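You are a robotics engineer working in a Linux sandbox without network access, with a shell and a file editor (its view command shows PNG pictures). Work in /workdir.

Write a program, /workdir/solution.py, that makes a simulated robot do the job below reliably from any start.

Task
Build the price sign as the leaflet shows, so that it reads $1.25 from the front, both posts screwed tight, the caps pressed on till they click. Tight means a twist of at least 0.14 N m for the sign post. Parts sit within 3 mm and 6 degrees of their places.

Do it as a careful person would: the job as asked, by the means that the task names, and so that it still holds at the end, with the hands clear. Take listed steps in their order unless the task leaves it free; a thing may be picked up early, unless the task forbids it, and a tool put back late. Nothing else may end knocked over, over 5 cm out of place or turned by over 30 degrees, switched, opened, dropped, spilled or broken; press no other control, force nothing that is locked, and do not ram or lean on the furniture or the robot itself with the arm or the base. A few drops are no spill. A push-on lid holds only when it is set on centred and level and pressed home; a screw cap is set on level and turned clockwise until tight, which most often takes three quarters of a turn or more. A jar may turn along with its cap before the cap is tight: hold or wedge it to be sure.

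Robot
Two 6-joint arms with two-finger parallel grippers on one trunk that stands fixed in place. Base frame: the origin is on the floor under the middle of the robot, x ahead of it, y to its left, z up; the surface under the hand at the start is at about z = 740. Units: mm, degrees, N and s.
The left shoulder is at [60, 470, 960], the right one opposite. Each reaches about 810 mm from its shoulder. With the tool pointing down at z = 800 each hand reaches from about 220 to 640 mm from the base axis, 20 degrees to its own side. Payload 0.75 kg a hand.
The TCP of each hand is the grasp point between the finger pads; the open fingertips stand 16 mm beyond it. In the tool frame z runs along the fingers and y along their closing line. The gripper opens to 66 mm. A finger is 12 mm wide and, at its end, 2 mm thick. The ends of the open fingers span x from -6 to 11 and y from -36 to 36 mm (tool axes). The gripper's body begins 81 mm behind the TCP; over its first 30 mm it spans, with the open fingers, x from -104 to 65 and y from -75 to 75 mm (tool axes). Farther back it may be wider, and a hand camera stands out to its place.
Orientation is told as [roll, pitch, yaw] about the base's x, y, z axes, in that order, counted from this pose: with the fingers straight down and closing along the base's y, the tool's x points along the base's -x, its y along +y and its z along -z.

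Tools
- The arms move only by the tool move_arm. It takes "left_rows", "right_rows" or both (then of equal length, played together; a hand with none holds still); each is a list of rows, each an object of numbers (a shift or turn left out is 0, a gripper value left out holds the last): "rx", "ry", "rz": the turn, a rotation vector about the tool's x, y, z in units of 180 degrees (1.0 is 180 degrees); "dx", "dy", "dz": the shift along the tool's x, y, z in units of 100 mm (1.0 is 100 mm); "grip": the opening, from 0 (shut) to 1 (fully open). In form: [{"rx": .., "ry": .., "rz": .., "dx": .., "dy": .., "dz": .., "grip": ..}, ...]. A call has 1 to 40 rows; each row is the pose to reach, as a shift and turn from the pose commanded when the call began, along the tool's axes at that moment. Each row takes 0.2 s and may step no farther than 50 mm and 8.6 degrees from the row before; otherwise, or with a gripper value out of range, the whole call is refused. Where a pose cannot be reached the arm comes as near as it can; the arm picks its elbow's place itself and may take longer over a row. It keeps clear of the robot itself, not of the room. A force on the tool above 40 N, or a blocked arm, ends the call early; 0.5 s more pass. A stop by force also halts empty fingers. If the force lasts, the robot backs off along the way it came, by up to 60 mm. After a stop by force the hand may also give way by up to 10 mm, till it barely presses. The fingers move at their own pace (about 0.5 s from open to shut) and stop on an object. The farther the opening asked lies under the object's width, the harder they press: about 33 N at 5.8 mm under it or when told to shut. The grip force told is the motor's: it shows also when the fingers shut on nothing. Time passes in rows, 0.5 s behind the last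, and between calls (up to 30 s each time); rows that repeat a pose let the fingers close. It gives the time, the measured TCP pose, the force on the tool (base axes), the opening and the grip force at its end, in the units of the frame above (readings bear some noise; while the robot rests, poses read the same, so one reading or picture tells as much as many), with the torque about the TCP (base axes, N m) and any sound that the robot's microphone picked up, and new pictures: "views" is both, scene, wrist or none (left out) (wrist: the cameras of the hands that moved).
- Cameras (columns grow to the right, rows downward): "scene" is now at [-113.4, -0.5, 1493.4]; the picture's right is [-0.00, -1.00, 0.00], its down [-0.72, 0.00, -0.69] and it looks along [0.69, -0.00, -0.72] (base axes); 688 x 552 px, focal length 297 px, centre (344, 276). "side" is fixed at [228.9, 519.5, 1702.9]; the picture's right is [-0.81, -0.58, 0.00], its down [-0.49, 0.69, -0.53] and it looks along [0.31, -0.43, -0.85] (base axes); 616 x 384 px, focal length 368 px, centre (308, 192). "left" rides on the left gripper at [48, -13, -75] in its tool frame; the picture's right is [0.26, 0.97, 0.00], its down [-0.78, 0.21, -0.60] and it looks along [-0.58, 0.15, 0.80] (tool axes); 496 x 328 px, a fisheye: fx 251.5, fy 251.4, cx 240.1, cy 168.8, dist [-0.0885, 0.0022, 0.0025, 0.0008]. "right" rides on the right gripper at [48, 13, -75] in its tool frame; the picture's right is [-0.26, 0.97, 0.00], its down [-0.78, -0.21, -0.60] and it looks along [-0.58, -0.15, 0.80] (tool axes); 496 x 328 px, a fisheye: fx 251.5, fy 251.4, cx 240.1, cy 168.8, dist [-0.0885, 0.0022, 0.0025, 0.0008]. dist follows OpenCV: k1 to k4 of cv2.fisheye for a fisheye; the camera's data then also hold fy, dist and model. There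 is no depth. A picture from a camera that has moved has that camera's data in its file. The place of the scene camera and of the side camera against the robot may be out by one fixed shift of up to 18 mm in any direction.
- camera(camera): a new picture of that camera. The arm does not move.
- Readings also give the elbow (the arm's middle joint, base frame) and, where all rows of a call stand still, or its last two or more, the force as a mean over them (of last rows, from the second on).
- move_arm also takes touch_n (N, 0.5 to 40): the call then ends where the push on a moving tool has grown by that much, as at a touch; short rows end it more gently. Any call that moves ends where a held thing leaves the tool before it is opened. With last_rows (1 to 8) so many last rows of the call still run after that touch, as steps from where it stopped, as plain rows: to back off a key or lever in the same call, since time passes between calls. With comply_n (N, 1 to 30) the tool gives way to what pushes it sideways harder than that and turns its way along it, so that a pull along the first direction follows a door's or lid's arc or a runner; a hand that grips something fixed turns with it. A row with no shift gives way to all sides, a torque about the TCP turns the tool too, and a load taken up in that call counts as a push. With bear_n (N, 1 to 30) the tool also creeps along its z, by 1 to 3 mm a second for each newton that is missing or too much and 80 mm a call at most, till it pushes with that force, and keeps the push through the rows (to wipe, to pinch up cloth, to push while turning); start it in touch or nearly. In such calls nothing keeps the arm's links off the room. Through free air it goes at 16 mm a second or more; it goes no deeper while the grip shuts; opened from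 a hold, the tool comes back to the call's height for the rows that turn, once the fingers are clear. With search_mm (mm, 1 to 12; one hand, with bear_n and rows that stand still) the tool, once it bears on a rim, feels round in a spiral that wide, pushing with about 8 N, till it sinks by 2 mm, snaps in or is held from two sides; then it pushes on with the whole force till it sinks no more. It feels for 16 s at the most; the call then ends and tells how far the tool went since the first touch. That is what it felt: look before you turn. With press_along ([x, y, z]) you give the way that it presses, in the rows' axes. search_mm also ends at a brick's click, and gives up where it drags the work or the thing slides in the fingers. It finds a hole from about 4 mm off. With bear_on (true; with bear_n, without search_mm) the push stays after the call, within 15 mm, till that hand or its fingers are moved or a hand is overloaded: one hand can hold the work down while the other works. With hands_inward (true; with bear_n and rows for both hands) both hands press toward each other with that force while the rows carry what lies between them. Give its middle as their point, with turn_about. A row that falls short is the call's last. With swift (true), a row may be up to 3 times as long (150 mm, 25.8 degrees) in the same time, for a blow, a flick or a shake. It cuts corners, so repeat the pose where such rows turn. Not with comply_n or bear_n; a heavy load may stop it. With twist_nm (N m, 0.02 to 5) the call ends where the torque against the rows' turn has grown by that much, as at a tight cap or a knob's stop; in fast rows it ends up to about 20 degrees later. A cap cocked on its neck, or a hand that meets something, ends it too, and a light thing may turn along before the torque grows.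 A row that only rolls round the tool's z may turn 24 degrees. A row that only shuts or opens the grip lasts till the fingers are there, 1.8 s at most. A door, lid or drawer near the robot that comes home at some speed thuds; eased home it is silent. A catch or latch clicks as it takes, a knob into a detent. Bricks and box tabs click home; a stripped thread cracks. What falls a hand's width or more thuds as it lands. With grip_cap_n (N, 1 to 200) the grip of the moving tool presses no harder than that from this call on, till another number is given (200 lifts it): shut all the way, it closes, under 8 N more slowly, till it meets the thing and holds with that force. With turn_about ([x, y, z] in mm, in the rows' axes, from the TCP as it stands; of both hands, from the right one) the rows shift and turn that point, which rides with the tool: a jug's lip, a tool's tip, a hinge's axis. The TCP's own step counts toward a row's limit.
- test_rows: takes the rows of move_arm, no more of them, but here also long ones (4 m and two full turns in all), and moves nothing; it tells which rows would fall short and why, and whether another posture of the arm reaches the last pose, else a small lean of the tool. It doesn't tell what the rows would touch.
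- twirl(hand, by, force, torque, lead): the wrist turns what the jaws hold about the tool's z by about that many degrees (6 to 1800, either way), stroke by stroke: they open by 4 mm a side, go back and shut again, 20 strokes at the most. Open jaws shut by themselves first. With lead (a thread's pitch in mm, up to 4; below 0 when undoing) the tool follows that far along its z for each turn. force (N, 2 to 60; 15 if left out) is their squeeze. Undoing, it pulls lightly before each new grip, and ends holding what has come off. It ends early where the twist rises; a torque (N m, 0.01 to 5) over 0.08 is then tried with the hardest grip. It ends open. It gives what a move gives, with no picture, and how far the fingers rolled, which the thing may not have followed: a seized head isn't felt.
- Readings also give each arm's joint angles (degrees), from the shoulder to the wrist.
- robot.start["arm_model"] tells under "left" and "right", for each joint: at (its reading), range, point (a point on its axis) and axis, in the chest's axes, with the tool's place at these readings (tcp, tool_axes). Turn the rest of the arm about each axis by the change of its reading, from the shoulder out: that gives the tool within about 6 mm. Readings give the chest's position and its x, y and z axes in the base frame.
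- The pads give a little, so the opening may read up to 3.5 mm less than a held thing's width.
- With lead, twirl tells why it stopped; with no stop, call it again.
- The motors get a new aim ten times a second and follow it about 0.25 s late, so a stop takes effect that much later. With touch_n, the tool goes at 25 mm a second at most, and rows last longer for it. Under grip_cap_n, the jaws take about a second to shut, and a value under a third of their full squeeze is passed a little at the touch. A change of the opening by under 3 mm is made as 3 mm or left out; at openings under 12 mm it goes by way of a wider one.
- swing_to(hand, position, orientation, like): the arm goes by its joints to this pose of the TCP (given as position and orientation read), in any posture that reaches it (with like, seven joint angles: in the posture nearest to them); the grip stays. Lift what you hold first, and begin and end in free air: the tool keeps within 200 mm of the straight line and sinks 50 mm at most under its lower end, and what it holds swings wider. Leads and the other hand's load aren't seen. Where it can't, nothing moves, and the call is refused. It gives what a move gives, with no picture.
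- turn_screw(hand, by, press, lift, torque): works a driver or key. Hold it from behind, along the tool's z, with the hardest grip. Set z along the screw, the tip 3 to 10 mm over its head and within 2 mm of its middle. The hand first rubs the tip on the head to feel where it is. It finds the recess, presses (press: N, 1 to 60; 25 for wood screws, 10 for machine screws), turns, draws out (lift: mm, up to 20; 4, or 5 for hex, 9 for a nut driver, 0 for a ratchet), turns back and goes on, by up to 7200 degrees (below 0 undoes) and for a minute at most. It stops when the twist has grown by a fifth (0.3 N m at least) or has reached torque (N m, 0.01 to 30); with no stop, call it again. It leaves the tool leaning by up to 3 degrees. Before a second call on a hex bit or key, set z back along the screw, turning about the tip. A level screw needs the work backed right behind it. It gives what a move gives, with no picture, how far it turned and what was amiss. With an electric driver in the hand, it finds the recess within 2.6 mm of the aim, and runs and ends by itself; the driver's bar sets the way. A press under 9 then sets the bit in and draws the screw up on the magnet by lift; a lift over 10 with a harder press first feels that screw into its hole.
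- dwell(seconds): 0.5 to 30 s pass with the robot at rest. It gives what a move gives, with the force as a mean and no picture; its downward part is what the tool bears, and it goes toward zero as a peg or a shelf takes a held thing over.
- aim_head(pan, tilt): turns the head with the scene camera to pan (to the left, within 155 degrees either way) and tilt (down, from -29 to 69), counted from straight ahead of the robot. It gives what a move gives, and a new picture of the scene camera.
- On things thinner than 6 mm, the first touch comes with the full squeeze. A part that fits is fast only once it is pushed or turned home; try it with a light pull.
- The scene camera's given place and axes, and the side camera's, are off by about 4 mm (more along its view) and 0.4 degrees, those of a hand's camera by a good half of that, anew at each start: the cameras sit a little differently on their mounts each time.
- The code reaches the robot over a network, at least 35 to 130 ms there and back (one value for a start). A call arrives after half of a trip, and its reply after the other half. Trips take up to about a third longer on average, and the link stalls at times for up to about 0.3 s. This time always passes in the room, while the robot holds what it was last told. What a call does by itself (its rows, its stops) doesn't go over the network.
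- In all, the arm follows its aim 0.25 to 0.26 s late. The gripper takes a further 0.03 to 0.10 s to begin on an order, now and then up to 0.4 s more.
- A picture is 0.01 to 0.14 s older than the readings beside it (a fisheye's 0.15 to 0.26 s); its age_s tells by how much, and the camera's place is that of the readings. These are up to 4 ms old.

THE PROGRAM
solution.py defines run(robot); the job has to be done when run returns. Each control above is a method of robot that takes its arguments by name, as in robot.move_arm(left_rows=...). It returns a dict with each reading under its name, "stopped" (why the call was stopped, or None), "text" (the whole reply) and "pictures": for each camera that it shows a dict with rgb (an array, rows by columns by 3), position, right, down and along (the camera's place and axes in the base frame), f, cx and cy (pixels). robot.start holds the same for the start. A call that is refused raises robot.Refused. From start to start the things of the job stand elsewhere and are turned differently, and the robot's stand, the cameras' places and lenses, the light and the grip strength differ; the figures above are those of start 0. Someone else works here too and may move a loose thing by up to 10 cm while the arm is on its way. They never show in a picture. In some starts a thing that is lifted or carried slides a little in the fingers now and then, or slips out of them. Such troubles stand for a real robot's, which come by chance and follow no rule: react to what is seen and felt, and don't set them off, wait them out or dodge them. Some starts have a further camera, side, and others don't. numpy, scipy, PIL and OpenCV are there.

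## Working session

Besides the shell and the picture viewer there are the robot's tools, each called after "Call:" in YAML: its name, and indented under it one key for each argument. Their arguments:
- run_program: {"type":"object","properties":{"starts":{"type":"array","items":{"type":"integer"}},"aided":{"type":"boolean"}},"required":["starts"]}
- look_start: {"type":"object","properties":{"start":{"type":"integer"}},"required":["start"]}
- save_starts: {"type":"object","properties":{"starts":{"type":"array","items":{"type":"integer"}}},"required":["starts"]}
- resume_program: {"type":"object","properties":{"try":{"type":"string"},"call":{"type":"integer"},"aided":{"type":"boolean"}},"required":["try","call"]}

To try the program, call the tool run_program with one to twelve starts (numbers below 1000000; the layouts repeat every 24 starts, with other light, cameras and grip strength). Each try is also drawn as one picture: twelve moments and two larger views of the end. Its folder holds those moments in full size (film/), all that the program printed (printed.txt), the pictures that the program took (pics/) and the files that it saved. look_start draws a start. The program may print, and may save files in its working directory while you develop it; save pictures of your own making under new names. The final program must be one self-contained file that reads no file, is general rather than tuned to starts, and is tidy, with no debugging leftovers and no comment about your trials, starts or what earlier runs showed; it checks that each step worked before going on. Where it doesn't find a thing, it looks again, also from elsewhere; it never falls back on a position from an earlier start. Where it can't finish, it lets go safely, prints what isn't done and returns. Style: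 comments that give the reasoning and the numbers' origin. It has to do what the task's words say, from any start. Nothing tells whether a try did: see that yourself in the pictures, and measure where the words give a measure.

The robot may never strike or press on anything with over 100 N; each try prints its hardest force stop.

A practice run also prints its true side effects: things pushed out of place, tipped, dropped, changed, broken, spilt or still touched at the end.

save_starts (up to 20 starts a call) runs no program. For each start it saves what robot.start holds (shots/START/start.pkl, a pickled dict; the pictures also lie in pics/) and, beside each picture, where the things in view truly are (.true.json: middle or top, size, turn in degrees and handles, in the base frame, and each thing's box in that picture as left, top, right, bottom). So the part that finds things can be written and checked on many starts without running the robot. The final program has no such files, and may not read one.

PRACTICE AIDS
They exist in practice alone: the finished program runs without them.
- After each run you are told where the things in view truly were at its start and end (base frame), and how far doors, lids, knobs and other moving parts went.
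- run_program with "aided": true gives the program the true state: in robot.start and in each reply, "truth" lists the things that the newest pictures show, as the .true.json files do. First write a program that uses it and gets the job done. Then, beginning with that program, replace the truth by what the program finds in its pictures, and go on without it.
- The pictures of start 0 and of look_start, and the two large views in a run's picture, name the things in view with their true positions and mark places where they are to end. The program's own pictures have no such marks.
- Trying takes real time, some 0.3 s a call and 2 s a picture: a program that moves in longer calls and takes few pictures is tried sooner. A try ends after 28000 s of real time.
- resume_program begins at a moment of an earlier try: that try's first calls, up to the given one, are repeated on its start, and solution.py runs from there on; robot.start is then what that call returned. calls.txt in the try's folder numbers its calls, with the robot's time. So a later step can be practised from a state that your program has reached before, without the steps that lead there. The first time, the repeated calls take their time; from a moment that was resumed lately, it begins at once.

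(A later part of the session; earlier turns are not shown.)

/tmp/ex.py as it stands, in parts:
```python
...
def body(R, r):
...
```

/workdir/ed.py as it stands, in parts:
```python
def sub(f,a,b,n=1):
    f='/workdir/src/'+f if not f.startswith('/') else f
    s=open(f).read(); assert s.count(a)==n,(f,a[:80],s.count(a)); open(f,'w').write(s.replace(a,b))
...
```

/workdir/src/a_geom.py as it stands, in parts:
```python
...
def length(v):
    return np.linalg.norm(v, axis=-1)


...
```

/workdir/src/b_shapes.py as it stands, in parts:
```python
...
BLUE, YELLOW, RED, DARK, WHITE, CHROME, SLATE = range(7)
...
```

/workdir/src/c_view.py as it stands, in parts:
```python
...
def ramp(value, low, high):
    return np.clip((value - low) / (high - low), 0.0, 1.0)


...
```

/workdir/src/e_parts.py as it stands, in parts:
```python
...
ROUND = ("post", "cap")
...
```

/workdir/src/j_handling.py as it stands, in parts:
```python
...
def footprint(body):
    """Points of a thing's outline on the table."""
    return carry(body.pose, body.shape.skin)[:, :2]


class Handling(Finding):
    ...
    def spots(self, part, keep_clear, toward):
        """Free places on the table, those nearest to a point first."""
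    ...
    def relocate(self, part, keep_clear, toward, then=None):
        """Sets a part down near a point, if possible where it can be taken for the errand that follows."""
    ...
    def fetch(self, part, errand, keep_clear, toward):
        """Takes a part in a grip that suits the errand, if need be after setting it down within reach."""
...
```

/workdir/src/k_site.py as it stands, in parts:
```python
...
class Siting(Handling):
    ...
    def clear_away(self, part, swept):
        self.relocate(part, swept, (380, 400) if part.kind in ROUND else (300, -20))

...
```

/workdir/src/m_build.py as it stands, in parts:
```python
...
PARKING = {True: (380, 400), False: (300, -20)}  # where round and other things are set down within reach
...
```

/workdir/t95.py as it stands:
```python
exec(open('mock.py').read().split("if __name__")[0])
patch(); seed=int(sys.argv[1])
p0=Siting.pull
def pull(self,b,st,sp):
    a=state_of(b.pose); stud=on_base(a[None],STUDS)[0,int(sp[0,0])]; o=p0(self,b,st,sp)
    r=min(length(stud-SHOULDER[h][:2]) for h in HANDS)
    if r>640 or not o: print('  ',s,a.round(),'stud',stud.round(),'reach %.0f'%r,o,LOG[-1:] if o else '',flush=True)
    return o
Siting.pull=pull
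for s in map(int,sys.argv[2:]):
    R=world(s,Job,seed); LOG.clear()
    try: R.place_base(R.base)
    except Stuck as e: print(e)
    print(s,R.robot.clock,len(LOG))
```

```bash
cd /workdir && cat src/m_build.py src/n_job.py
```

```text
# ---------------------------------------------------------------------------
# The leaflet's steps. Each can be called again after a mishap and goes on from what has been done.
# ---------------------------------------------------------------------------

POST_SEAT, POST_LOOSE = 16.2, 5.1  # the foot's height when screwed down, and how much higher it stands before
TILE_SLOT_DEPTH, CARD_SLOT_DEPTH = 14.0, 11.0
ROLL_FROM, ROLL_TO = 160.0, -164.0  # the left wrist's range for a clockwise stroke
THREAD = 1440.0  # degrees from the first turn to the seat
TIGHT = 0.23  # N m; with the joints' friction a loose post reads up to 0.21, a tight one 0.27 and more
CAGE = 8.0  # an opening that leaves a card 2 mm on either side
PARKING = {True: (380, 400), False: (300, -20)}  # where round and other things are set down within reach


class Building(Fitting):
    def __init__(self, robot):
        super().__init__(robot)
        self.base, self.tiles = None, {}
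        self.chosen, self.turned, self.snapped = {}, collections.Counter(), {}

    def pick(self, kind, x):
        """Which of two equal parts goes to the stud at x: the nearer one."""
        free = [body for body in self.all(kind) if body not in self.chosen.values()]
        if (kind, x) not in self.chosen:
            self.chosen[kind, x] = min(free, key=lambda body: (body.lost, length(gap(self.base.pose, body.pose)[:2])))
        return self.chosen[kind, x]

    def fetch_for(self, part, seat, errand):
        arm, grip, place = self.fetch(part, errand, footprint(self.base), PARKING[part.kind in ROUND])
        seat.spin_like(place)
        return arm, grip

    def roll(self, arm, to, **options):
        """Rolls the wrist alone to a joint angle."""
        by = ROLL_SIGN[arm.hand] * (to - arm.q[5])
        count = int(abs(by) / 22) + 1
        return self.play(arm, [arm.command @ pose(R=rot_z(by * (i + 1) / count)) for i in range(count)], **options)

    def wind_back(self, arm, seat, hold):
        """Spins a post's seat, so that a tool at hold on the post has a whole stroke ahead of it."""
        q = arm.aim(seat.pose(POST_LOOSE) @ hold)
        if q is None:
            raise Stuck("the stud is out of reach")
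        seat.place = seat.place @ pose(R=rot_z(-ROLL_SIGN[arm.hand] * (ROLL_FROM - q[5])))

    def post_seat(self, x):
        return Seat(self.base, (x, STUD_Y, POST_SEAT), STUD_TOP - POST_SEAT)

    def mount_post(self, x):
        post, seat, arm, grip = self.pick("post", x), self.post_seat(x), self.left, GRIPS["post"][0]
        if post.parent is self.base:
            self.wind_back(arm, seat, grip.place)
            post.place = pose(post.place[:3, 3], seat.place[:3, :3])
            self.close_in(arm, post, grip)
        else:
            if arm.held is None and not self.riders(self.base):
                self.place_base(self.base)  # every look tells more about the arm's reach
            errand = Errand(spun("post", seat.pose(POST_LOOSE)), 35, ("left",), lambda grip: grip.pitch == 0)
            arm, grip = self.fetch_for(post, seat, errand)
            self.wind_back(arm, seat, inverse(post.place))
            self.bring(arm, seat)
            self.enter(arm, seat, seat.entry, 5)
            self.slide(arm, self.tool_for(arm, seat.pose(POST_LOOSE - 1)), 25, free=False)
            self.turned[post] = 0
        self.screw_down(arm, post, seat, grip)

    def screw_down(self, arm, post, seat, grip):
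        """Strokes of the wrist, until the twist rises where the thread should end, and at once again in a new grip."""
        stops = 0
        for _ in range(16):
            if arm.held is None:
                self.clasp(arm, grip, "post")
                arm.held, arm.hold = post, grip
                self.belief.attach(post, arm)
            # A post that is off the wrist's axis would be levered; it is taken anew instead.
            if length(post.place[:2, 2]) < np.radians(2.0) and length(carry(post.place, UP * 50)[:2]) < 2.5:
                start, stopped = arm.q[5], self.roll(arm, ROLL_TO, twist_nm=0.1)
                stroke = (start - arm.q[5]) * (1 if self.holds(arm) else 0.5)  # it may have rolled out of the pads
                self.turned[post] += stroke
                stops = (stops if stroke < 90 else 0) + 1 if self.holds(arm) and "torque" in (stopped or "") else 0
            self.relax(arm)
            height = np.clip(seat.miss(post)[2], 0, POST_LOOSE)
            self.let_go(arm, grip.opening)
            self.belief.put(post, self.base, seat.place @ pose(UP * height), sigmas((0.25, 0.25, 1.0), (0.3, 0.3, 0)))
            self.belief.loosen(self.base, on_table(self.base, 0.4, 0.2))
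            if stops >= (2 if self.turned[post] > THREAD - 300 else 4) or self.turned[post] > 2 * THREAD:
                break
            self.roll(arm, ROLL_FROM)
            self.confirm(post, arm, self.other(arm))
            self.steer(arm, post.pose @ grip.place, 1.0, 1.0)
        self.back_off(arm, 80)  # if it is not down, the tightening will tell

    def tighten(self, x):
        """The pads slip on the post's middle at about the twist that is asked; on its foot they bear twice that."""
        post, tried = self.pick("post", x), []
        for _ in range(3):
            arm, grip = self.foot_grip(post, tried)
            tried.append(grip.yaw)
            self.close_in(arm, post, grip)
            hold = inverse(post.pose) @ arm.pose

            def sweep(*angles):
                return [arm.aim(post.pose @ pose(R=rot_z(-angle)) @ hold) for angle in angles]

            self.clasp(arm, grip, "post's foot")
            self.follow(arm, sweep(*range(4, 29, 4)), 50, free=False)
            tight = self.reply[arm.hand + "_torque"][2] > TIGHT and arm.opening > grip.width - 5
            self.relax(arm)
            self.grip(arm, grip.opening)
            self.belief.loosen(self.base, on_table(self.base, 3.0, 1.5))
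            self.back_off(arm, 65)
            self.confirm(post, arm)
            if tight and post.place[2, 3] < POST_SEAT + 2:
                self.belief.pin(post, self.post_seat(x).place, sigmas(0.2, (0.1, 0.1, 0)))
                return
        self.mount_post(x)
        raise Stuck("the post does not get tight")

    def foot_grip(self, post, tried):
        """The joints' friction, which shows in the twist, differs with the posture; so each try takes a new one."""
        options = []
        for arm, yaw, pitch in itertools.product(self.arms.values(), range(0, 360, 15), (45, 52, 59)):
            grip = Grip((0, 0, 24), yaw, pitch, 3, 26, 22, 0)
            tools = [post.pose @ pose(R=rot_z(-angle)) @ grip.place for angle in (0, 15, 30)]
            ease = self.ease(arm, tools, self.obstacles(arm, [post], other_arm=False), grip.opening, post)
            if ease is not None and self.ease_of_taking(arm, post, post.pose, grip) is not None:
                used = sum(abs(wrap(yaw - old)) < 25 for old in tried)
                options.append((ease - abs(arm.aim(tools[1], 1)[3]) / 40 - 2 * used, arm, grip))
        if not options:
            raise Stuck("no hand reaches the post's foot")
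        return max(options, key=lambda option: option[0])[1:]

    def rail_task(self, kind):
        rest = POST_FOOT if kind == "tile rail" else POST_SHOULDER
        seat = Seat(self.base, (0, STUD_Y, POST_SEAT + rest), POST_TOP - rest, (-STUD_X, STUD_X))
        return seat, Errand(spun(kind, seat.pose()), seat.entry + 22, suits=lambda grip: abs(grip.point[0]) <= 20)

    def gather_rail(self, kind):
        """Brings a far rail within reach while there is still room to move it."""
        rail, errand = self.all(kind)[0], self.rail_task(kind)[1]
        for _ in range(2):
            if isinstance(rail.parent, Arm) or self.plan(rail, errand) is None:
                self.relocate(rail, footprint(self.base), PARKING[False], errand)

    def placed(self, part, seat):
        """Whether a part that an earlier try has left in its seat is home; if not, it is taken out again."""
        if part.parent is not seat.parent:
            return False
        seat.spin_like(part.pose)
        self.peer(seat.pose()[:3, 3], [])
        home = self.is_home(part, seat)
        if home:
            self.fix_in(part, seat)
        return home

    def hang_rail(self, kind):
        rail, (seat, errand) = self.all(kind)[0], self.rail_task(kind)
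        if self.placed(rail, seat):
            return
        arm, grip = self.fetch_for(rail, seat, errand)
        # The holding hand's camera sees the end that lies ahead of it; the other hand watches the end behind.
        self.bring(arm, seat, (STUD_X * np.sign(grip.place[0, 0]), 0, 0))
        self.enter(arm, seat, seat.entry, 5)
        if kind == "tile rail":
            shoulder = POST_SHOULDER - POST_FOOT
            self.slide(arm, self.tool_for(arm, seat.pose(shoulder + HOVER)), 40, free=False)
            self.enter(arm, seat, shoulder, 5)
        self.slide(arm, self.tool_for(arm, seat.pose(-1.5)), 40, free=False)
        self.leave(arm, seat, grip.opening, 45)
        self.settle(rail, seat)

    def slot_in(self, kind, x, depth, ends=(0.0,)):
        """A seat in a rail that faces the front, whichever way round the rail hangs."""
        rail = self.all(kind)[0]
        seat = Seat(rail, (x, 0, RAIL_HEIGHT[kind] - depth), depth, ends)
        seat.place = pose(R=rot_z(180 * round(yaw_of(rail.place) / 180))) @ seat.place
        return seat

    def slot_tile(self, sign, x):
        tile, seat = self.tiles[sign], self.slot_in("tile rail", x, TILE_SLOT_DEPTH)
        if self.placed(tile, seat):
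            return
        # The slot is only 1 mm longer than the tile, so a corner goes in first, a little short of the slot's end.
        # The lean also keeps a finger off the tile on the left; in the last slot, more would put the other on the post.
        lean = pose((-0.3, -0.3, 0), rot_y(2 if x == SLOT_X[-1] else 4))
        arm, grip = self.fetch_for(tile, seat, Errand([seat.pose(seat.entry - 3) @ lean], 26, ("right",), play=0))
        self.bring(arm, seat, lean=lean)
        self.enter(arm, seat, seat.entry, 7, lean)
        self.leave(arm, seat, grip.width + 4, 35)
        self.settle(tile, seat)

    def press_cap(self, x):
        cap, rest = self.pick("cap", x), POST_SHOULDER + RAIL_HEIGHT["grooved rail"]
        seat = Seat(self.pick("post", x), (0, 0, rest), POST_TOP - rest)
        if cap.parent is not seat.parent:
            arm, grip = self.fetch_for(cap, seat, Errand(spun("cap", seat.pose(1)), 32))
            self.bring(arm, seat)
            self.enter(arm, seat, seat.entry, 4)
            clicks = self.clicks
            self.slide(arm, self.tool_for(arm, seat.pose(1.5)), 25, free=False)
            self.press(arm, 36)
            self.snapped[cap] = self.clicks > clicks
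            self.leave(arm, seat, grip.opening, 40)
        # The cap may have slid up between the pads; on its top the fingers can press as hard as the arm may.
        for _ in range(2):
            self.snapped[cap] = self.snapped[cap] or self.press_on(cap, 0, 51)
        # One that is down after these pushes has clicked unheard.
        seat.spin_like(cap.pose)
        if not self.is_home(cap, seat) and not self.snapped[cap]:
            raise Stuck("the cap does not click on")

    def header_seat(self):
        return self.slot_in("grooved rail", 0, CARD_SLOT_DEPTH, (-50, 50))

    def slot_header(self):
        card, seat = self.all("header card")[0], self.header_seat()
        if self.placed(card, seat):
            return
        arm, grip = self.fetch_for(card, seat, Errand([seat.pose(3)], 25))
        self.bring(arm, seat, (50 * np.sign(grip.place[0, 0]), 0, 0))
        self.enter(arm, seat, seat.entry, 6)
        self.slide(arm, self.tool_for(arm, seat.pose(0)), 25, free=False)
        self.relax(arm)
        hold = inverse(card.place)
        self.let_go(arm, CAGE)
        self.steady(arm, card, seat, hold)
        self.settle(card, seat)

    def steady(self, arm, card, seat, hold):
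        """The header can lean by 6 degrees in its slots, but within 3 it rights itself. The fingers keep it
        within that till it is at rest."""
        self.rest_in(card, seat)
        self.steer(arm, seat.pose() @ hold, 1.0, 1.0)
        self.grip(arm, CAGE)
        self.call("dwell", seconds=1.0)
        self.grip(arm, 24)
        self.back_off(arm, 40)

    def right_header(self):
        """Leaning by 4 degrees, its middle would be 3 mm out of place. Each look measures the lean afresh."""
        card, seat, tried = self.all("header card")[0], self.header_seat(), []
        for tries in range(4):
            self.fix_in(card, seat)
            self.belief.loosen(card, spread_about(pose(UP * CARD_SLOT_DEPTH / 2), sigmas(0.1, (3.0, 0.1, 0.1))))
            if self.peer(carry(card.pose, (0, 0, 40)), tried).get(card, 0.0) < SEEN:
                self.confirm(card, *self.arms.values())
            if abs(seat.miss(card)[3]) < 2.8:
                return self.fix_in(card, seat)
            takings = self.takings(card, card.pose, Errand([], 0), 3)
            if not takings or tries == 3:
                raise Stuck("the header card leans")
            _, arm, grip = takings[0]
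            self.close_in(arm, card, grip)
            self.steady(arm, card, seat, grip.place)

    def slot_foot_card(self):
        """Upright over this slot the gripper's bar would meet the header. So the card goes in leaning forward,
        as far as the slot's mouth lets it; then the front finger tips it up, and it drops."""
        card, lean, depth = self.all("foot card")[0], pose(R=rot_x(18.5)), 3.5
        seat = Seat(self.base, (0, FOOT_SLOT_Y, BASE_TOP - CARD_SLOT_DEPTH), CARD_SLOT_DEPTH)
        if self.placed(card, seat):
            return
        arm, _ = self.fetch_for(card, seat, Errand([seat.pose(seat.entry - depth) @ lean], 25))
        self.bring(arm, seat, lean=lean)
        self.enter(arm, seat, seat.entry, depth, lean)
        # Opened to 13 mm and leaning by 26 degrees, the front tip pushes 1 mm past upright and the rear finger is clear.
        tips = carry(inverse(card.place), (PAD_MIDDLE, 0, FINGERTIP))[2]
        tipped = self.tool_for(arm, seat.pose(seat.entry - 2.5) @ pose((0, 4.8, tips), rot_x(26)) @ pose(-tips * UP))
        arm.held = None
        self.rest_in(card, seat)
        self.slide(arm, tipped, 20, 13, free=False)
        self.back_off(arm, 40)
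        self.grip(arm, FULL_OPENING)
        self.settle(card, seat)


# ---------------------------------------------------------------------------
# The job: the steps in the leaflet's order, each tried again after a mishap.
# ---------------------------------------------------------------------------

KIT = ("rack", "stand", "base", "tile rail", "grooved rail", "cap", "cap", "post", "post")
TRIES = 6


class Job(Building):
    @property
    def mishaps(self):
        return Stuck, self.robot.Refused, np.linalg.LinAlgError

    def steps(self):
        yield "finding the parts", self.survey
        yield "bringing the base within reach", lambda: self.place_base(self.base)
        for side, x in (("right", STUD_X), ("left", -STUD_X)):
            yield "screwing on the %s post" % side, functools.partial(self.mount_post, x)
        for side, x in (("right", STUD_X), ("left", -STUD_X)):
            yield "tightening the %s post" % side, functools.partial(self.tighten, x)
        yield "the tile rail", functools.partial(self.hang_rail, "tile rail")
        yield "bringing the grooved rail within reach", functools.partial(self.gather_rail, "grooved rail")
        for sign, x in zip(PRICE, SLOT_X):
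            yield "the tile '%s'" % sign, functools.partial(self.slot_tile, sign, x)
        yield "the grooved rail", functools.partial(self.hang_rail, "grooved rail")
        for side, x in (("right", STUD_X), ("left", -STUD_X)):
            yield "the %s cap" % side, functools.partial(self.press_cap, x)
        yield "the header card", self.slot_header
        yield "setting the header upright", self.right_header
        yield "the foot card", self.slot_foot_card
        yield "a last look at the header", self.right_header

    def survey(self):
        if self.base is None:
            for arm in self.arms.values():
                self.swing(arm, REST[arm.hand])
                self.calibrate_camera(arm)
            self.call("aim_head", pan=0, tilt=48)
            for kind in KIT:
                self.expect(kind)
            self.base = self.all("base")[0]
        self.find(24)
        lost = sorted({body.kind for body in self.bodies if body.lost})
        if lost:
            raise Stuck("not found: " + ", ".join(lost))
        self.tiles = self.read_tiles(self.all("rack")[0])

    def get_clear(self):
        """After a mishap: notes what has slipped out, and takes both hands away from what they were at."""
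        for arm in self.arms.values():
            if arm.held is not None and not self.holds(arm):
                part, arm.held = arm.held, None
                self.belief.attach(part, None)
                part.lost = True
            if arm.held is not None:
                self.lift(arm)
            elif self.room(arm, arm.q, self.obstacles(arm, other_arm=False), 15) < 15:
                self.back_off(arm, 60)

    def attempt(self, name, step):
        """Does a step, after a mishap again from a new look at everything. Tells whether it is done."""
        for tries in range(TRIES):
            try:
                if tries:
                    self.get_clear()
                    self.look(*self.arms.values())
                if self.base is not None:
                    self.views = self.views if tries else []
                    self.find(14 if tries else 5)
                step()
                return True
            except self.mishaps as trouble:
                print("%s: %s" % (name, trouble))
        return False

    def finish(self):
        """Sets what is still held down on a free spot of the table and takes the hands clear."""
        for arm, _ in itertools.product(self.arms.values(), range(3)):
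            try:
                self.get_clear()
                if arm.held is not None:
                    self.relocate(arm.held, footprint(self.base), PARKING[False])
                self.withdraw(arm)
            except self.mishaps as trouble:
                print("clearing the %s hand: %s" % (arm.hand, trouble))

    def work(self):
        steps = list(self.steps())
        try:
            while steps and self.attempt(*steps[0]):
                steps.pop(0)
        finally:
            self.finish()
            print("Not done: " + ", ".join(name for name, _ in steps) if steps else "The sign is built and reads " + PRICE)


def run(robot):
    Job(robot).work()
```

```bash
cd /workdir && ls runs/024_start120 runs/024_start120/film | head -50; grep -il crack runs/*/log.txt runs/*/calls.txt 2>/dev/null | head; grep -h -o 'heard: [a-z ]*' runs/02[234]*/log.txt | sort | uniq -c; cat mk.py; cat dead.py | head -30
```

```text
runs/024_start120:
calls.txt
ck
dbg
film
film.png
log.pk
log.txt
pics
printed.txt
solution.py

runs/024_start120/film:
00_0s.png
01_38s.png
02_97s.png
03_136s.png
04_191s.png
05_328s.png
06_453s.png
07_656s.png
08_775s.png
09_907s.png
10_1122s.png
11_1275s.png
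     66 heard: snap
# mk.py 'dev_main args' [checkpoint.pkl]: development solution.py ;  mk.py final
import sys, base64, zlib
from dev import source
s = source()
if sys.argv[1] != 'final':
    s += open('/workdir/src/rec.py').read()
    if len(sys.argv) > 2:
        s += "RESUME = (%d, zlib.decompress(base64.b64decode(%r)))\n" % (int(sys.argv[2].split('/')[-1][:4]), base64.b64encode(zlib.compress(open(sys.argv[2], 'rb').read())))
    s += open(sys.argv[1]).read() if sys.argv[1].endswith('.py') else 'run = dev_main(%s)\n' % sys.argv[1]
open('/workdir/solution.py', 'w').write(s); compile(s, 'solution.py', 'exec'); print(len(s))
import ast,re,collections
s=open('/workdir/solution.py').read(); t=ast.parse(s)
used=collections.Counter()
for n in ast.walk(t):
    if isinstance(n,ast.Name) and isinstance(n.ctx,ast.Load): used[n.id]+=1
    if isinstance(n,ast.Attribute) and isinstance(n.ctx,ast.Load): used[n.attr]+=1
    if isinstance(n,ast.keyword): used['kw:'+str(n.arg)]+=1
for n in ast.walk(t):
    if isinstance(n,(ast.FunctionDef,ast.ClassDef)) and not used[n.name] and not n.name.startswith('__'): print('def',n.name)
    if isinstance(n,ast.Attribute) and isinstance(n.ctx,ast.Store) and not used[n.attr]: print('attr',n.attr)
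    if isinstance(n,ast.FunctionDef):
        loads={m.id for m in ast.walk(n) if isinstance(m,ast.Name) and isinstance(m.ctx,ast.Load)}
        for m in ast.walk(n):
            if isinstance(m,ast.Name) and isinstance(m.ctx,ast.Store) and m.id not in loads and m.id!='_': print('local',n.name,m.id)
        for a in n.args.args:
            if a.arg not in loads and a.arg!='self': print('arg',n.name,a.arg)
        d=n.args.args[len(n.args.args)-len(n.args.defaults):]
        for a in d:
            pos=[x.arg for x in n.args.args if x.arg!='self'].index(a.arg)
            calls=[c for c in ast.walk(t) if isinstance(c,ast.Call) and getattr(c.func,'attr',getattr(c.func,'id',None))==n.name]
            if n.name!='__init__' and not any(len(c.args)>pos or any(isinstance(x,ast.Starred) for x in c.args) or any(k.arg in(a.arg,None) for k in c.keywords) for c in calls): print('default never overridden',n.name,a.arg)
for n in t.body:
    if isinstance(n,ast.Assign):
        for m in ast.walk(n.targets[0]):
            if isinstance(m,ast.Name) and not used[m.id]: print('const',m.id)
print('long lines',sum(len(l)>125 for l in s.split('\n')),max(map(len,s.split('\n'))))
```

View /workdir/start0/pics/000_scene.png

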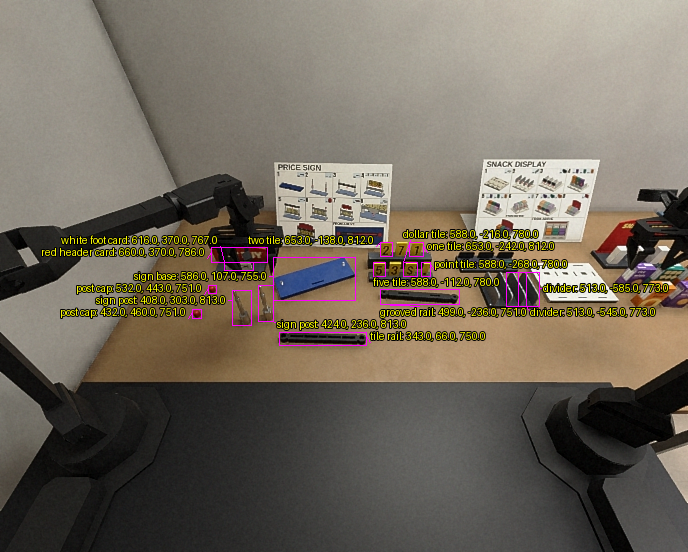

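```bash
cd /workdir && cat > /tmp/e1.py <<'EOF'
from ed import sub, cut
sub('i_finding', "return {BLUE: blue, RED: red, YELLOW: yellow, WHITE: ramp(b, 0.2, 0.4) * (1 - blue), DARK: grey * (1 - blue) * (1 - red)}",
    "return {BLUE: blue, RED: red, YELLOW: yellow, DARK: grey * (1 - blue) * (1 - red)}")
sub('i_finding', '"header card": (RED, WHITE, DARK), "foot card": (WHITE, DARK)', '"header card": (RED, DARK), "foot card": (DARK,)')
sub('m_build', "PARKING = {True: (380, 400), False: (300, -20)}  # where round and other things are set down within reach\n", "")
sub('m_build', "self.fetch(part, errand, footprint(self.base), PARKING[part.kind in ROUND])", "self.fetch(part, errand, footprint(self.base))")
sub('m_build', "self.relocate(rail, footprint(self.base), PARKING[False], errand)", "self.relocate(rail, footprint(self.base), errand)")
sub('n_job', "self.relocate(arm.held, footprint(self.base), PARKING[False])", "self.relocate(arm.held, footprint(self.base))")
sub('k_site', "self.clear_away(min((loose[i] for i in hit), key=lambda body: body.kind != \"post\"), swept)", "self.relocate(min((loose[i] for i in hit), key=lambda body: body.kind != \"post\"), swept)")
sub('k_site', "self.clear_away(post, swept)", "self.relocate(post, swept)")
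sub('k_site', """    def clear_away(self, part, swept):
        self.relocate(part, swept, (380, 400) if part.kind in ROUND else (300, -20))

""", "")
sub('j_handling', '''    def spots(self, part, keep_clear, toward):
        """Free places on the table, those nearest to a point first."""
''', '''    def spots(self, part, keep_clear):
        """Free places on the table, those first from which the part is easily brought to the base's working place."""
        toward = np.array((380, 400) if part.kind in ROUND else (300, -20))
''')
sub('j_handling', "length(spot[:2] - np.array(toward))", "length(spot[:2] - toward)")
sub('j_handling', '''    def relocate(self, part, keep_clear, toward, then=None):
        """Sets a part down near a point, if possible where it can be taken for the errand that follows."""''',
'''    def relocate(self, part, keep_clear, then=None):
        """Sets a part down on a free spot, if possible where it can be taken for the errand that follows."""''')
sub('j_handling', "self.spots(part, keep_clear, toward), 150)", "self.spots(part, keep_clear), 150)")
sub('j_handling', "def fetch(self, part, errand, keep_clear, toward):", "def fetch(self, part, errand, keep_clear):")
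sub('j_handling', "self.relocate(part, keep_clear, toward, errand)", "self.relocate(part, keep_clear, errand)")
sub('n_job', '''        return Stuck, self.robot.Refused, np.linalg.LinAlgError
''', '''        """Besides a failed step or a refused call, a fit to a poor picture may break down in its arithmetic."""
        return Stuck, self.robot.Refused, ValueError, cv2.error
''')
EOF
cat ed.py; PYTHONPATH=/workdir python /tmp/e1.py; grep -n "clear_away\|PARKING\|toward" src/*.py mock.py t95.py | head -20; grep -n "mishaps\|except" src/rec.py
```

```text
def sub(f,a,b,n=1):
    f='/workdir/src/'+f if not f.startswith('/') else f
    s=open(f).read(); assert s.count(a)==n,(f,a[:80],s.count(a)); open(f,'w').write(s.replace(a,b))
def cut(f,a,b,new):
    "replaces from the start of a up to (not including) b"
    f='/workdir/src/'+f; s=open(f).read(); assert s.count(a)==1,(f,a,s.count(a)); i=s.index(a); j=s.index(b,i+1) if b else len(s); open(f,'w').write(s[:i]+new+s[j:])
src/explib.py:62:    "tool down with yaw; then tilted so that it points toward azimuth tdir"
src/j_handling.py:9:    """The tool's pose in a part's frame: point lies between the pads, depth mm from the TCP toward the tips."""
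src/j_handling.py:151:    def spots(self, part, keep_clear, toward):
src/j_handling.py:158:        for x, y, yaw in sorted(grid, key=lambda spot: length(spot[:2] - np.array(toward))):
src/j_handling.py:163:    def relocate(self, part, keep_clear, toward, then=None):
src/j_handling.py:166:        for spot in itertools.islice(self.spots(part, keep_clear, toward), 150):
src/j_handling.py:190:    def fetch(self, part, errand, keep_clear, toward):
src/j_handling.py:199:            self.relocate(part, keep_clear, toward, errand)
src/k_site.py:149:                self.clear_away(min((loose[i] for i in hit), key=lambda body: body.kind != "post"), swept)
src/k_site.py:158:                    self.clear_away(post, swept)
src/k_site.py:161:    def clear_away(self, part, swept):
src/m_build.py:11:PARKING = {True: (380, 400), False: (300, -20)}  # where round and other things are set down within reach
src/m_build.py:28:        arm, grip, place = self.fetch(part, errand, footprint(self.base), PARKING[part.kind in ROUND])
src/m_build.py:142:                self.relocate(rail, footprint(self.base), PARKING[False], errand)
src/n_job.py:82:                    self.relocate(arm.held, footprint(self.base), PARKING[False])
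23:            except s.Refused as e: log(f'  #{s.n} REFUSED {name}', str(e)[:300]); s.n -= REFUSED_NOT_COUNTED; raise
68:        except Exception as e: log('trace failed', name, repr(e))
142:        except Exception as e: log(traceback.format_exc()); report.append('EXC ' + repr(e)[:100])Traceback (most recent call last):
  File "/tmp/e1.py", line 2, in <module>
    sub('i_finding', "return {BLUE: blue, RED: red, YELLOW: yellow, WHITE: ramp(b, 0.2, 0.4) * (1 - blue), DARK: grey * (1 - blue) * (1 - red)}",
    ~~~^^^^^^^^^^^^^^^^^^^^^^^^^^^^^^^^^^^^^^^^^^^^^^^^^^^^^^^^^^^^^^^^^^^^^^^^^^^^^^^^^^^^^^^^^^^^^^^^^^^^^^^^^^^^^^^^^^^^^^^^^^^^^^^^^^^^^^^^^^
        "return {BLUE: blue, RED: red, YELLOW: yellow, DARK: grey * (1 - blue) * (1 - red)}")
        ^^^^^^^^^^^^^^^^^^^^^^^^^^^^^^^^^^^^^^^^^^^^^^^^^^^^^^^^^^^^^^^^^^^^^^^^^^^^^^^^^^^^^
  File "/workdir/ed.py", line 3, in sub
    s=open(f).read(); assert s.count(a)==n,(f,a[:80],s.count(a)); open(f,'w').write(s.replace(a,b))
      ~~~~^^^
FileNotFoundError: [Errno 2] No such file or directory: '/workdir/src/i_finding'
```

```bash
cd /workdir && sed -i -E "s/^sub\('([a-z]_[a-z]+)'/sub('\1.py'/" /tmp/e1.py && PYTHONPATH=/workdir python /tmp/e1.py; grep -n "clear_away\|PARKING\|toward" src/[a-z]_*.py src/rec.py mock.py t95.py | head -20; sed -n 30,150p src/rec.py
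```

```text
src/j_handling.py:9:    """The tool's pose in a part's frame: point lies between the pads, depth mm from the TCP toward the tips."""
src/j_handling.py:153:        toward = np.array((380, 400) if part.kind in ROUND else (300, -20))
src/j_handling.py:159:        for x, y, yaw in sorted(grid, key=lambda spot: length(spot[:2] - toward)):
            if r.get('stopped') or extra or (opts and name not in ('swing_to', 'aim_head')):
                h = kw.get('hand', 'left' if 'left_rows' in kw else 'right')
                log(f'  #{s.n} t={s.clock} {name} {h} {opts} -> p{r.get(h + "_position")} F{r.get(h + "_contact_force")} T{r.get(h + "_torque")} w{r.get(h + "_grip_width")} |', extra)
            return r
        return g
REFUSED_NOT_COUNTED = 0
def dev_draw(view, outlines, scale=2, gamma=0.7):
    im = (255 * (view.rgb[..., ::-1] / 255) ** gamma).astype(np.uint8)
    im = cv2.resize(im, None, fx=scale, fy=scale, interpolation=cv2.INTER_CUBIC)
    for o, good in outlines:
        if not len(o.pixels): continue
        ok = (o.weights * (np.abs(o.offsets) < 1.0)).max(1) > 0.15
        for p, g in zip(o.pixels, ok):
            cv2.circle(im, tuple(np.round(((p + .5) * scale - .5) * 16).astype(int)), 11, ((0, 255, 0) if g else (255, 0, 255)) if good else (255, 255, 0), -1, cv2.LINE_AA, 4)
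    return im[::-1, ::-1] if view.dist is not None else im
def dev_state(job):
    return dict(arms={h: (a.q.copy(), a.opening, a.pose.copy(), a.camera.pose.copy()) for h, a in job.arms.items()},
                bodies=[(b.kind, b.pose.copy(), b.lost, getattr(b.parent, 'hand', None) or (job.bodies.index(b.parent) if b.parent else None)) for b in job.bodies])
SHORT = {'tile rail': 'Trail', 'grooved rail': 'Grail', 'point tile': 'pt', 'header card': 'head', 'foot card': 'foot'}
def dev_pickle(job):
    ids = {id(v): ('g', k) for k, v in globals().items() if isinstance(v, type) and v.__module__ == Body.__module__}
    ids.update({id(v): ('s', k) for k, v in SHAPES.items()}); ids[id(job.robot)] = ('r', 0); ids[id(job.views)] = ('v', 0)
    class P(pickle.Pickler):
        def persistent_id(self, o): return ids.get(id(o))
    reply = job.reply; job.reply = {k: v for k, v in reply.items() if k != 'pictures'}
    f = io.BytesIO(); P(f).dump(job); job.reply = reply
    return f.getvalue()
def dev_dump(job, tag):
    os.makedirs('ck', exist_ok=True); r = job.robot
    open(f'ck/{r.n:04d}_{"".join(c if c.isalnum() else "_" for c in tag)}.pkl', 'wb').write(dev_pickle(job))
def dev_load(robot, blob):
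    class U(pickle.Unpickler):
        def persistent_load(self, k): return globals()[k[1]] if k[0] == 'g' else SHAPES[k[1]] if k[0] == 's' else robot if k[0] == 'r' else []
    return U(io.BytesIO(blob)).load()
def trace(cls, name, before=None, after=None):
    f = getattr(cls, name)
    def say(mark, self, g, *a, **k):
        try: log(f' {mark}{name} #{self.robot.n} t={self.robot.clock}', g(self, *a, **k))
        except Exception as e: log('trace failed', name, repr(e))
    def g(self, *a, **k):
        if before: say('>', self, before, *a, **k)
        out = f(self, *a, **k)
        if after: say('<', self, after, out, *a, **k)
        return out
    setattr(cls, name, g)
def truth_of(R, part, far=30):
    c = carry(part.pose, (part.shape.low + part.shape.high) / 2); key = part.kind.split()[-1]
    ts = [(n, t) for n, t in R.robot.truth.values() if length(np.array(t['centre']) - c) < far and t['name'].endswith(key)]
    if not ts: return f'est {c.round(1)}'
    n, t = max(ts, key=lambda x: (x[0], -length(np.array(x[1]['centre']) - c)))
    return f"est {c.round(1)} true@{n} {t['centre']} yaw {t['yaw']} tilt {t['tilt']}"
def f2(v): return '[' + ' '.join('%.2f' % x for x in np.ravel(v)) + ']'
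def dev_patch():
    study0, picture0, enter0 = Room.study, Room.picture, Fitting.enter
    def study(self, view, camera):
        t = time.process_time(); r = self.robot; name = getattr(camera.parent, 'hand', 'scene'); n = getattr(view, 'n', r.n)
        if KEEP_BELIEFS: r.note('before', (n, name, zlib.compress(dev_pickle(self), 1)))
        out = study0(self, view, camera)
        log(f'    look #{n} {name[0]}:', ', '.join(f'{SHORT.get(b.kind, b.kind)}{"*" * isinstance(b.parent, Arm)} {m.share:.2f}/{len(m.outline.pixels)} d{length(m.moved[:3]):.1f}' for b, m in out.items()))
        os.makedirs('dbg', exist_ok=True); cv2.imwrite(f'dbg/{n:04d}_{name}.jpg', dev_draw(view, [(m.outline, m.share >= SEEN) for m in out.values()]))
        r.note('look', (n, name, dev_state(self)))
        return out
    def picture(self, arm):
        v = picture0(self, arm); v.n = self.robot.n; return v
    def enter(self, arm, seat, rim, depth, *a, **k):
        SEAT[:] = [seat]; log(f' >enter #{self.robot.n} t={self.robot.clock}', arm.hand, arm.held.kind, rim, depth)
        try: return enter0(self, arm, seat, rim, depth, *a, **k)
        finally: SEAT.clear()
    Room.study, Room.picture, Fitting.enter = study, picture, enter
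    def wrap_it(f, name):
        def g(self, a, *x, **k):
            out = f(self, a, *x, **k)
            if SEAT and a.held: log(f'     {"nudge" if k.get("push") is not None else "slide" if name == "follow" else name} #{self.robot.n}', f2(SEAT[0].miss(a.held)), 'sd', f2(np.sqrt(np.diag(self.belief.doubt(a.held, SEAT[0].parent)))[:3]) if name == 'check_hold' else '', 'F', self.reply[a.hand + '_contact_force'], 'w', a.opening)
            return out
        return g
    for name, cls in (('follow', Rig), ('check_hold', Handling)): setattr(cls, name, wrap_it(getattr(cls, name), name))
    trace(Siting, 'pull', lambda R, b, st, sp: (int(sp[0, 0]), st[0], st[-1], len(st)), lambda R, o, b, st, sp: (o, state_of(b.pose)))
    trace(Finding, 'search', None, lambda R, o, b, v, c: (b.kind, o, truth_of(R, b) if o else ''))
    trace(Finding, 'peer', lambda R, p, *a: p)
    trace(Finding, 'read_tiles', None, lambda R, o, r: {k: (t.place[0, 3].round(), t.place[1, 3].round()) for k, t in o.items()})
    trace(Handling, 'take', lambda R, a, p, g: (a.hand, p.kind, g.point, g.yaw, g.pitch, truth_of(R, p)), lambda R, o, a, p, g: (a.opening, f2(gap(pose(), p.place @ g.place))))
    trace(Handling, 'set_down', lambda R, a, g, p: (a.hand, a.held.kind, state_of(p)))
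    trace(Handling, 'clasp', None, lambda R, o, a, g, w: (w, a.opening, R.reply[a.hand + '_grasp_force']))
    trace(Building, 'roll', None, lambda R, o, a, to, **k: (round(to), a.q[5].round(1), o, a.pose[:3, 3], a.opening))
    trace(Building, 'foot_grip', None, lambda R, o, p, t: (o[0].hand, o[1].yaw, o[1].pitch, truth_of(R, p), dict((k.kind, round(v)) for k, v in R.turned.items() if k is p)))
    trace(Fitting, 'watch', None, lambda R, o, w, t, p: (R.other(w).pose[:3, 3] - p, R.other(w).pose[:3, 2]))
    trace(Fitting, 'is_home', None, lambda R, o, p, s: (p.kind, o, f2(s.miss(p)), truth_of(R, p)))
    trace(Fitting, 'press', lambda R, a, f: (a.hand, f, a.pose[:3, 3], R.reply[a.hand + '_contact_force']), lambda R, o, a, f: (o, a.pose[:3, 3]))
    trace(Fitting, 'press_on', lambda R, p, x, f: (p.kind, x, f))
    trace(Rig, 'relax', lambda R, a: (a.hand, a.q, 'F', R.reply[a.hand + '_contact_force'], 'T', R.reply[a.hand + '_torque'], 'w', a.opening))
    trace(Rig, 'anchor', lambda R, a: (a.hand, a.q), lambda R, o, a: a.q)
    trace(Job, 'get_clear', lambda R: [(b.kind, b.pose[:3, 3].round()) for b in R.bodies if b.lost])
SEAT, KEEP_BELIEFS, RESUME = [], True, None
def dev_main(limit=1400, tries=3, skip=(), last=None):
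    def run(robot):
        global TRIES, print
        TRIES = tries; dev_patch(); r = Recorder(robot, RESUME[0] if RESUME else 0, limit); report = []; say = print
        def print(*a, file=None):
            if file: return say(*a, file=file)
            e = sys.exc_info()[1]; where = ' '.join(f.name for f in traceback.extract_tb(e.__traceback__)[1:] if f.name != 'g') if e else ''
            log(f'!! #{r.n} t={r.clock}', *a, '@', where); report.append(' '.join(map(str, a))[:90])
        try:
            R = dev_load(r, RESUME[1]) if RESUME else Job(r)
            for i, (name, step) in enumerate(R.steps()):
                if i < getattr(R, 'dev_step', 0) or any(s in name for s in skip): continue
                R.dev_step = i; dev_dump(R, name); log(f'== {name} #{r.n} t={r.clock} cpu={time.process_time():.0f}')
                if not R.attempt(name, step):
                    report.append('FAILED ' + name); log('FAILED', name)
                    if i < 4 or any(a.held for a in R.arms.values()): break
                if last and last in name: break
            log(f'== finish #{r.n} t={r.clock}'); R.finish()
            for b in R.bodies: log('   end', b.kind, f2(gap(R.base.pose, b.pose)), truth_of(R, b))
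        except Exception as e: log(traceback.format_exc()); report.append('EXC ' + repr(e)[:100])
        say(f't={r.clock}', '; '.join(report))
    return run
```

```bash
cd /workdir && grep -h "   end foot card" runs/02[01]*/log.txt | sed 's/   end foot card//' | cut -c1-170; echo; grep -h "   end foot card" runs/02[34]*/log.txt | cut -c17-70 | head -24
```

```text
 [-0.00 -32.50 4.00 0.00 0.00 0.00] est [341.1  86.1 766.1] true@874 [331.0, 93.0, 767.0] yaw -22.0 tilt 0
 [0.00 -32.50 4.00 0.00 0.00 0.00] est [333.1  60.4 766.4] true@777 [324.0, 51.0, 777.0] yaw -14.0 tilt 23
 [0.00 -32.50 4.00 0.00 0.00 0.00] est [342.5  72.8 766.5] true@749 [335.0, 76.0, 767.0] yaw -11.0 tilt 0
 [-0.00 -32.50 4.00 0.00 0.00 0.00] est [342.1  72.2 766.8] true@844 [344.0, 75.0, 767.0] yaw -19.0 tilt 0
 [0.00 -32.50 4.00 0.00 0.00 0.00] est [331.1  90.5 766. ] true@886 [325.0, 95.0, 767.0] yaw -27.0 tilt 0
 [147.41 290.68 2.73 0.40 -1.06 -62.03] est [613.5 321.7 767.5] true@650 [616.0, 320.0, 767.0] yaw -90.0 tilt 0
 [0.00 -32.50 4.00 0.00 0.00 0.00] est [342.1  63.3 765.4] true@1172 [337.0, 61.0, 767.0] yaw -12.0 tilt 0
 [0.00 -32.50 4.00 0.00 0.00 0.00] est [348.2  96.3 766.6] true@844 [350.0, 96.0, 767.0] yaw -23.0 tilt 0
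 [-0.00 -32.50 4.00 0.00 0.00 0.00] est [332.3  63.4 766.6] true@784 [332.0, 62.0, 767.0] yaw -19.0 tilt 0
 [23.62 152.26 54.89 0.51 -0.30 106.31] est [300.6 -21.9 817.4] true@1054 [296.0, -15.0, 800.0] yaw -90.0 tilt 2
 [-0.00 -32.50 4.00 0.00 0.00 0.00] est [336.9  81.7 766. ] true@768 [336.0, 91.0, 767.0] yaw -20.0 tilt 0
 [0.00 -32.50 4.00 0.00 0.00 0.00] est [334.5  92.  766.1] true@757 [332.0, 95.0, 767.0] yaw -30.0 tilt 0
 [0.06 -32.55 4.01 -0.37 0.05 0.03] est [347.9  99.3 766. ] true@783 [344.0, 99.0, 767.0] yaw -21.0 tilt 0
 [0.07 -32.48 4.01 -0.05 0.12 -0.02] est [341.7  84.8 766.1] true@850 [339.0, 87.0, 767.0] yaw -28.0 tilt 0
 [0.15 -32.63 4.02 -0.55 0.15 0.22] est [330.8  70.5 766.2] true@877 [334.0, 75.0, 767.0] yaw -19.0 tilt 0
 [0.08 -32.51 4.01 -0.34 0.09 0.10] est [337.7  92.2 766.3] true@813 [341.0, 92.0, 767.0] yaw -24.0 tilt 0
 [0.13 -32.51 4.01 -0.29 0.16 0.09] est [344.6 118.2 766.6] true@883 [349.0, 109.0, 767.0] yaw -29.0 tilt 0
 [0.12 -32.48 4.02 -0.73 0.04 0.35] est [320.7  87.8 766.3] true@801 [317.0, 84.0, 767.0] yaw -31.0 tilt 0
 [-0.14 -32.32 4.00 -0.60 -0.11 -0.31] est [342.8 101.1 766.6] true@732 [339.0, 99.0, 767.0] yaw -25.0 tilt 0
 [0.18 -32.63 4.02 -0.28 0.21 0.09] est [340.9  80.7 767. ] true@820 [343.0, 83.0, 767.0] yaw -24.0 tilt 0
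 [0.09 -32.53 4.01 -0.85 0.06 0.02] est [333.8 111.8 766.3] true@1011 [336.0, 114.0, 767.0] yaw -25.0 tilt 0
 [0.04 -32.53 4.00 0.34 0.08 -0.03] est [324.   84.8 766.7] true@960 [325.0, 90.0, 767.0] yaw -28.0 tilt 0
 [209.58 315.46 3.62 0.88 -0.73 -76.88] est [620.4 361.  767.2] true@804 [616.0, 370.0, 767.0] yaw -90.0 tilt 0
 [0.06 -32.52 4.01 -0.39 0.08 -0.07] est [339.1  89.7 766. ] true@842 [336.0, 98.0, 767.0] yaw -26.0 tilt 0

 [-0.11 -32.34 4.00 -0.80 -0.10 -0.16] est [325.9  88.
 [0.05 -32.53 4.00 -0.18 0.05 -0.08] est [332.   79.8 
 [0.04 -32.49 4.01 -0.35 0.05 -0.07] est [339.7  87.  
 [0.16 -32.76 4.02 0.05 0.15 0.41] est [349.5  87.6 76
 [52.43 352.58 4.66 1.23 -0.61 -46.84] est [616.6 317.
 [79.73 346.60 4.97 0.72 -0.31 -52.97] est [608.9 329.
 [0.13 -32.61 4.01 -0.41 0.15 0.06] est [349.8  80.4 7
 [0.03 -32.47 4.01 -0.45 0.05 -0.09] est [356.5  95.9 
 [0.00 -32.50 4.00 0.00 0.00 0.00] est [343.9  66.9 76
 [-0.03 -32.43 4.00 -0.42 -0.05 -0.08] est [331.6  88.
 [0.10 -32.57 4.01 -0.41 0.10 0.13] est [339.7  86.9 7
 [0.16 -32.60 4.01 -0.77 0.14 0.17] est [336.7  98.9 7
 [0.01 -32.46 4.00 -0.07 0.05 -0.08] est [327.   94.8 
 [0.11 -32.43 4.02 -1.10 0.14 -0.00] est [330.  108.5 
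 [0.12 -32.68 4.01 -0.36 0.09 0.23] est [337.   59.  7
 [0.10 -32.57 4.01 -0.52 0.09 0.00] est [338.7  99.9 7
 [-0.05 -32.45 4.00 -0.15 -0.07 0.02] est [299.7  89.8
 [0.09 -32.45 4.01 -0.87 0.08 0.11] est [315.3  82.  7
 [-0.26 -32.36 3.99 0.09 -0.27 -0.09] est [331.7 102.9
 [0.08 -32.52 4.01 -0.09 0.07 0.04] est [319.9  79.  7
 [0.11 -32.60 4.01 -0.60 0.10 0.04] est [347.4  95.7 7
 [0.04 -32.49 4.01 -0.07 0.05 -0.02] est [316.7  92.2 
 [0.15 -32.69 4.02 -0.16 0.17 0.35] est [329.2  70.9 7
 [0.03 -32.56 4.00 -0.23 0.03 0.22] est [343.8  82.3 7
```

```bash
cd /workdir && (OMP_NUM_THREADS=1 timeout 560 python mock.py 3 17 > m1.txt 2>&1 & OMP_NUM_THREADS=1 timeout 560 python mock.py 8 21 > m2.txt 2>&1; wait); cut -c1-250 m1.txt m2.txt; python mk.py final; python dead.py
```

```text
3 cpu 155 t=888 std:r20 std:l0 std:l0 pot:l0 pot:l0 pot:l0 pot:l0 pot:l0 pot:l0 pot:l0 pot:l0 pot:l0 pot:l0 pot:l0 pot:l0 pot:l0 pot:l0 pot:l0 pot:l0 pot:l0 pot:l0 pot:l45 pot:l45 til:l15 grl:r0 tie:r32 tie:r32 poe:r32 tie:r38 tie:r44 grl:l15 cap:l0 
17 cpu 86 t=884 std:l0 std:l0 pot:l0 pot:l0 pot:l0 pot:l0 pot:l0 pot:l0 pot:l0 pot:l0 pot:l0 pot:l0 pot:l0 pot:l0 pot:l0 pot:l0 pot:l0 pot:l0 pot:l0 pot:l0 pot:l45 pot:l45 til:r0 til:l0 grl:r0 tie:r38 tie:r32 poe:r26 tie:r38 tie:r44 grl:l15 cap:l0 ca
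8 cpu 149 t=969 cap:l0 std:l0 std:l35 std:l0 std:l0 pot:l0 pot:l0 pot:l0 pot:l0 pot:l0 pot:l0 pot:l0 pot:l0 pot:l0 pot:l0 pot:l0 pot:l0 pot:l0 pot:l0 pot:l0 pot:l0 pot:l0 pot:l0 pot:l45 pot:l45 til:r0 til:l15 grl:r15 tie:r38 tie:r32 poe:r32 tie:r38 t
21 cpu 87 t=942 std:r20 std:l20 std:l0 std:r20 pot:l0 pot:l0 pot:l0 pot:l0 pot:l0 pot:l0 pot:l0 pot:l0 pot:l0 pot:l0 pot:l0 pot:l0 pot:l0 pot:l0 pot:l0 pot:l0 pot:l0 pot:l0 pot:l45 pot:l45 til:r0 til:l0 grl:r0 tie:r38 tie:r32 poe:r26 tie:r38 tie:r44 
142614
def run
long lines 0 125
```

```bash
cd /workdir && mkdir -p bak/src025 && cp src/[a-z]_*.py bak/src025/ && cp solution.py bak/final025.py
```

```text
(no output)
```

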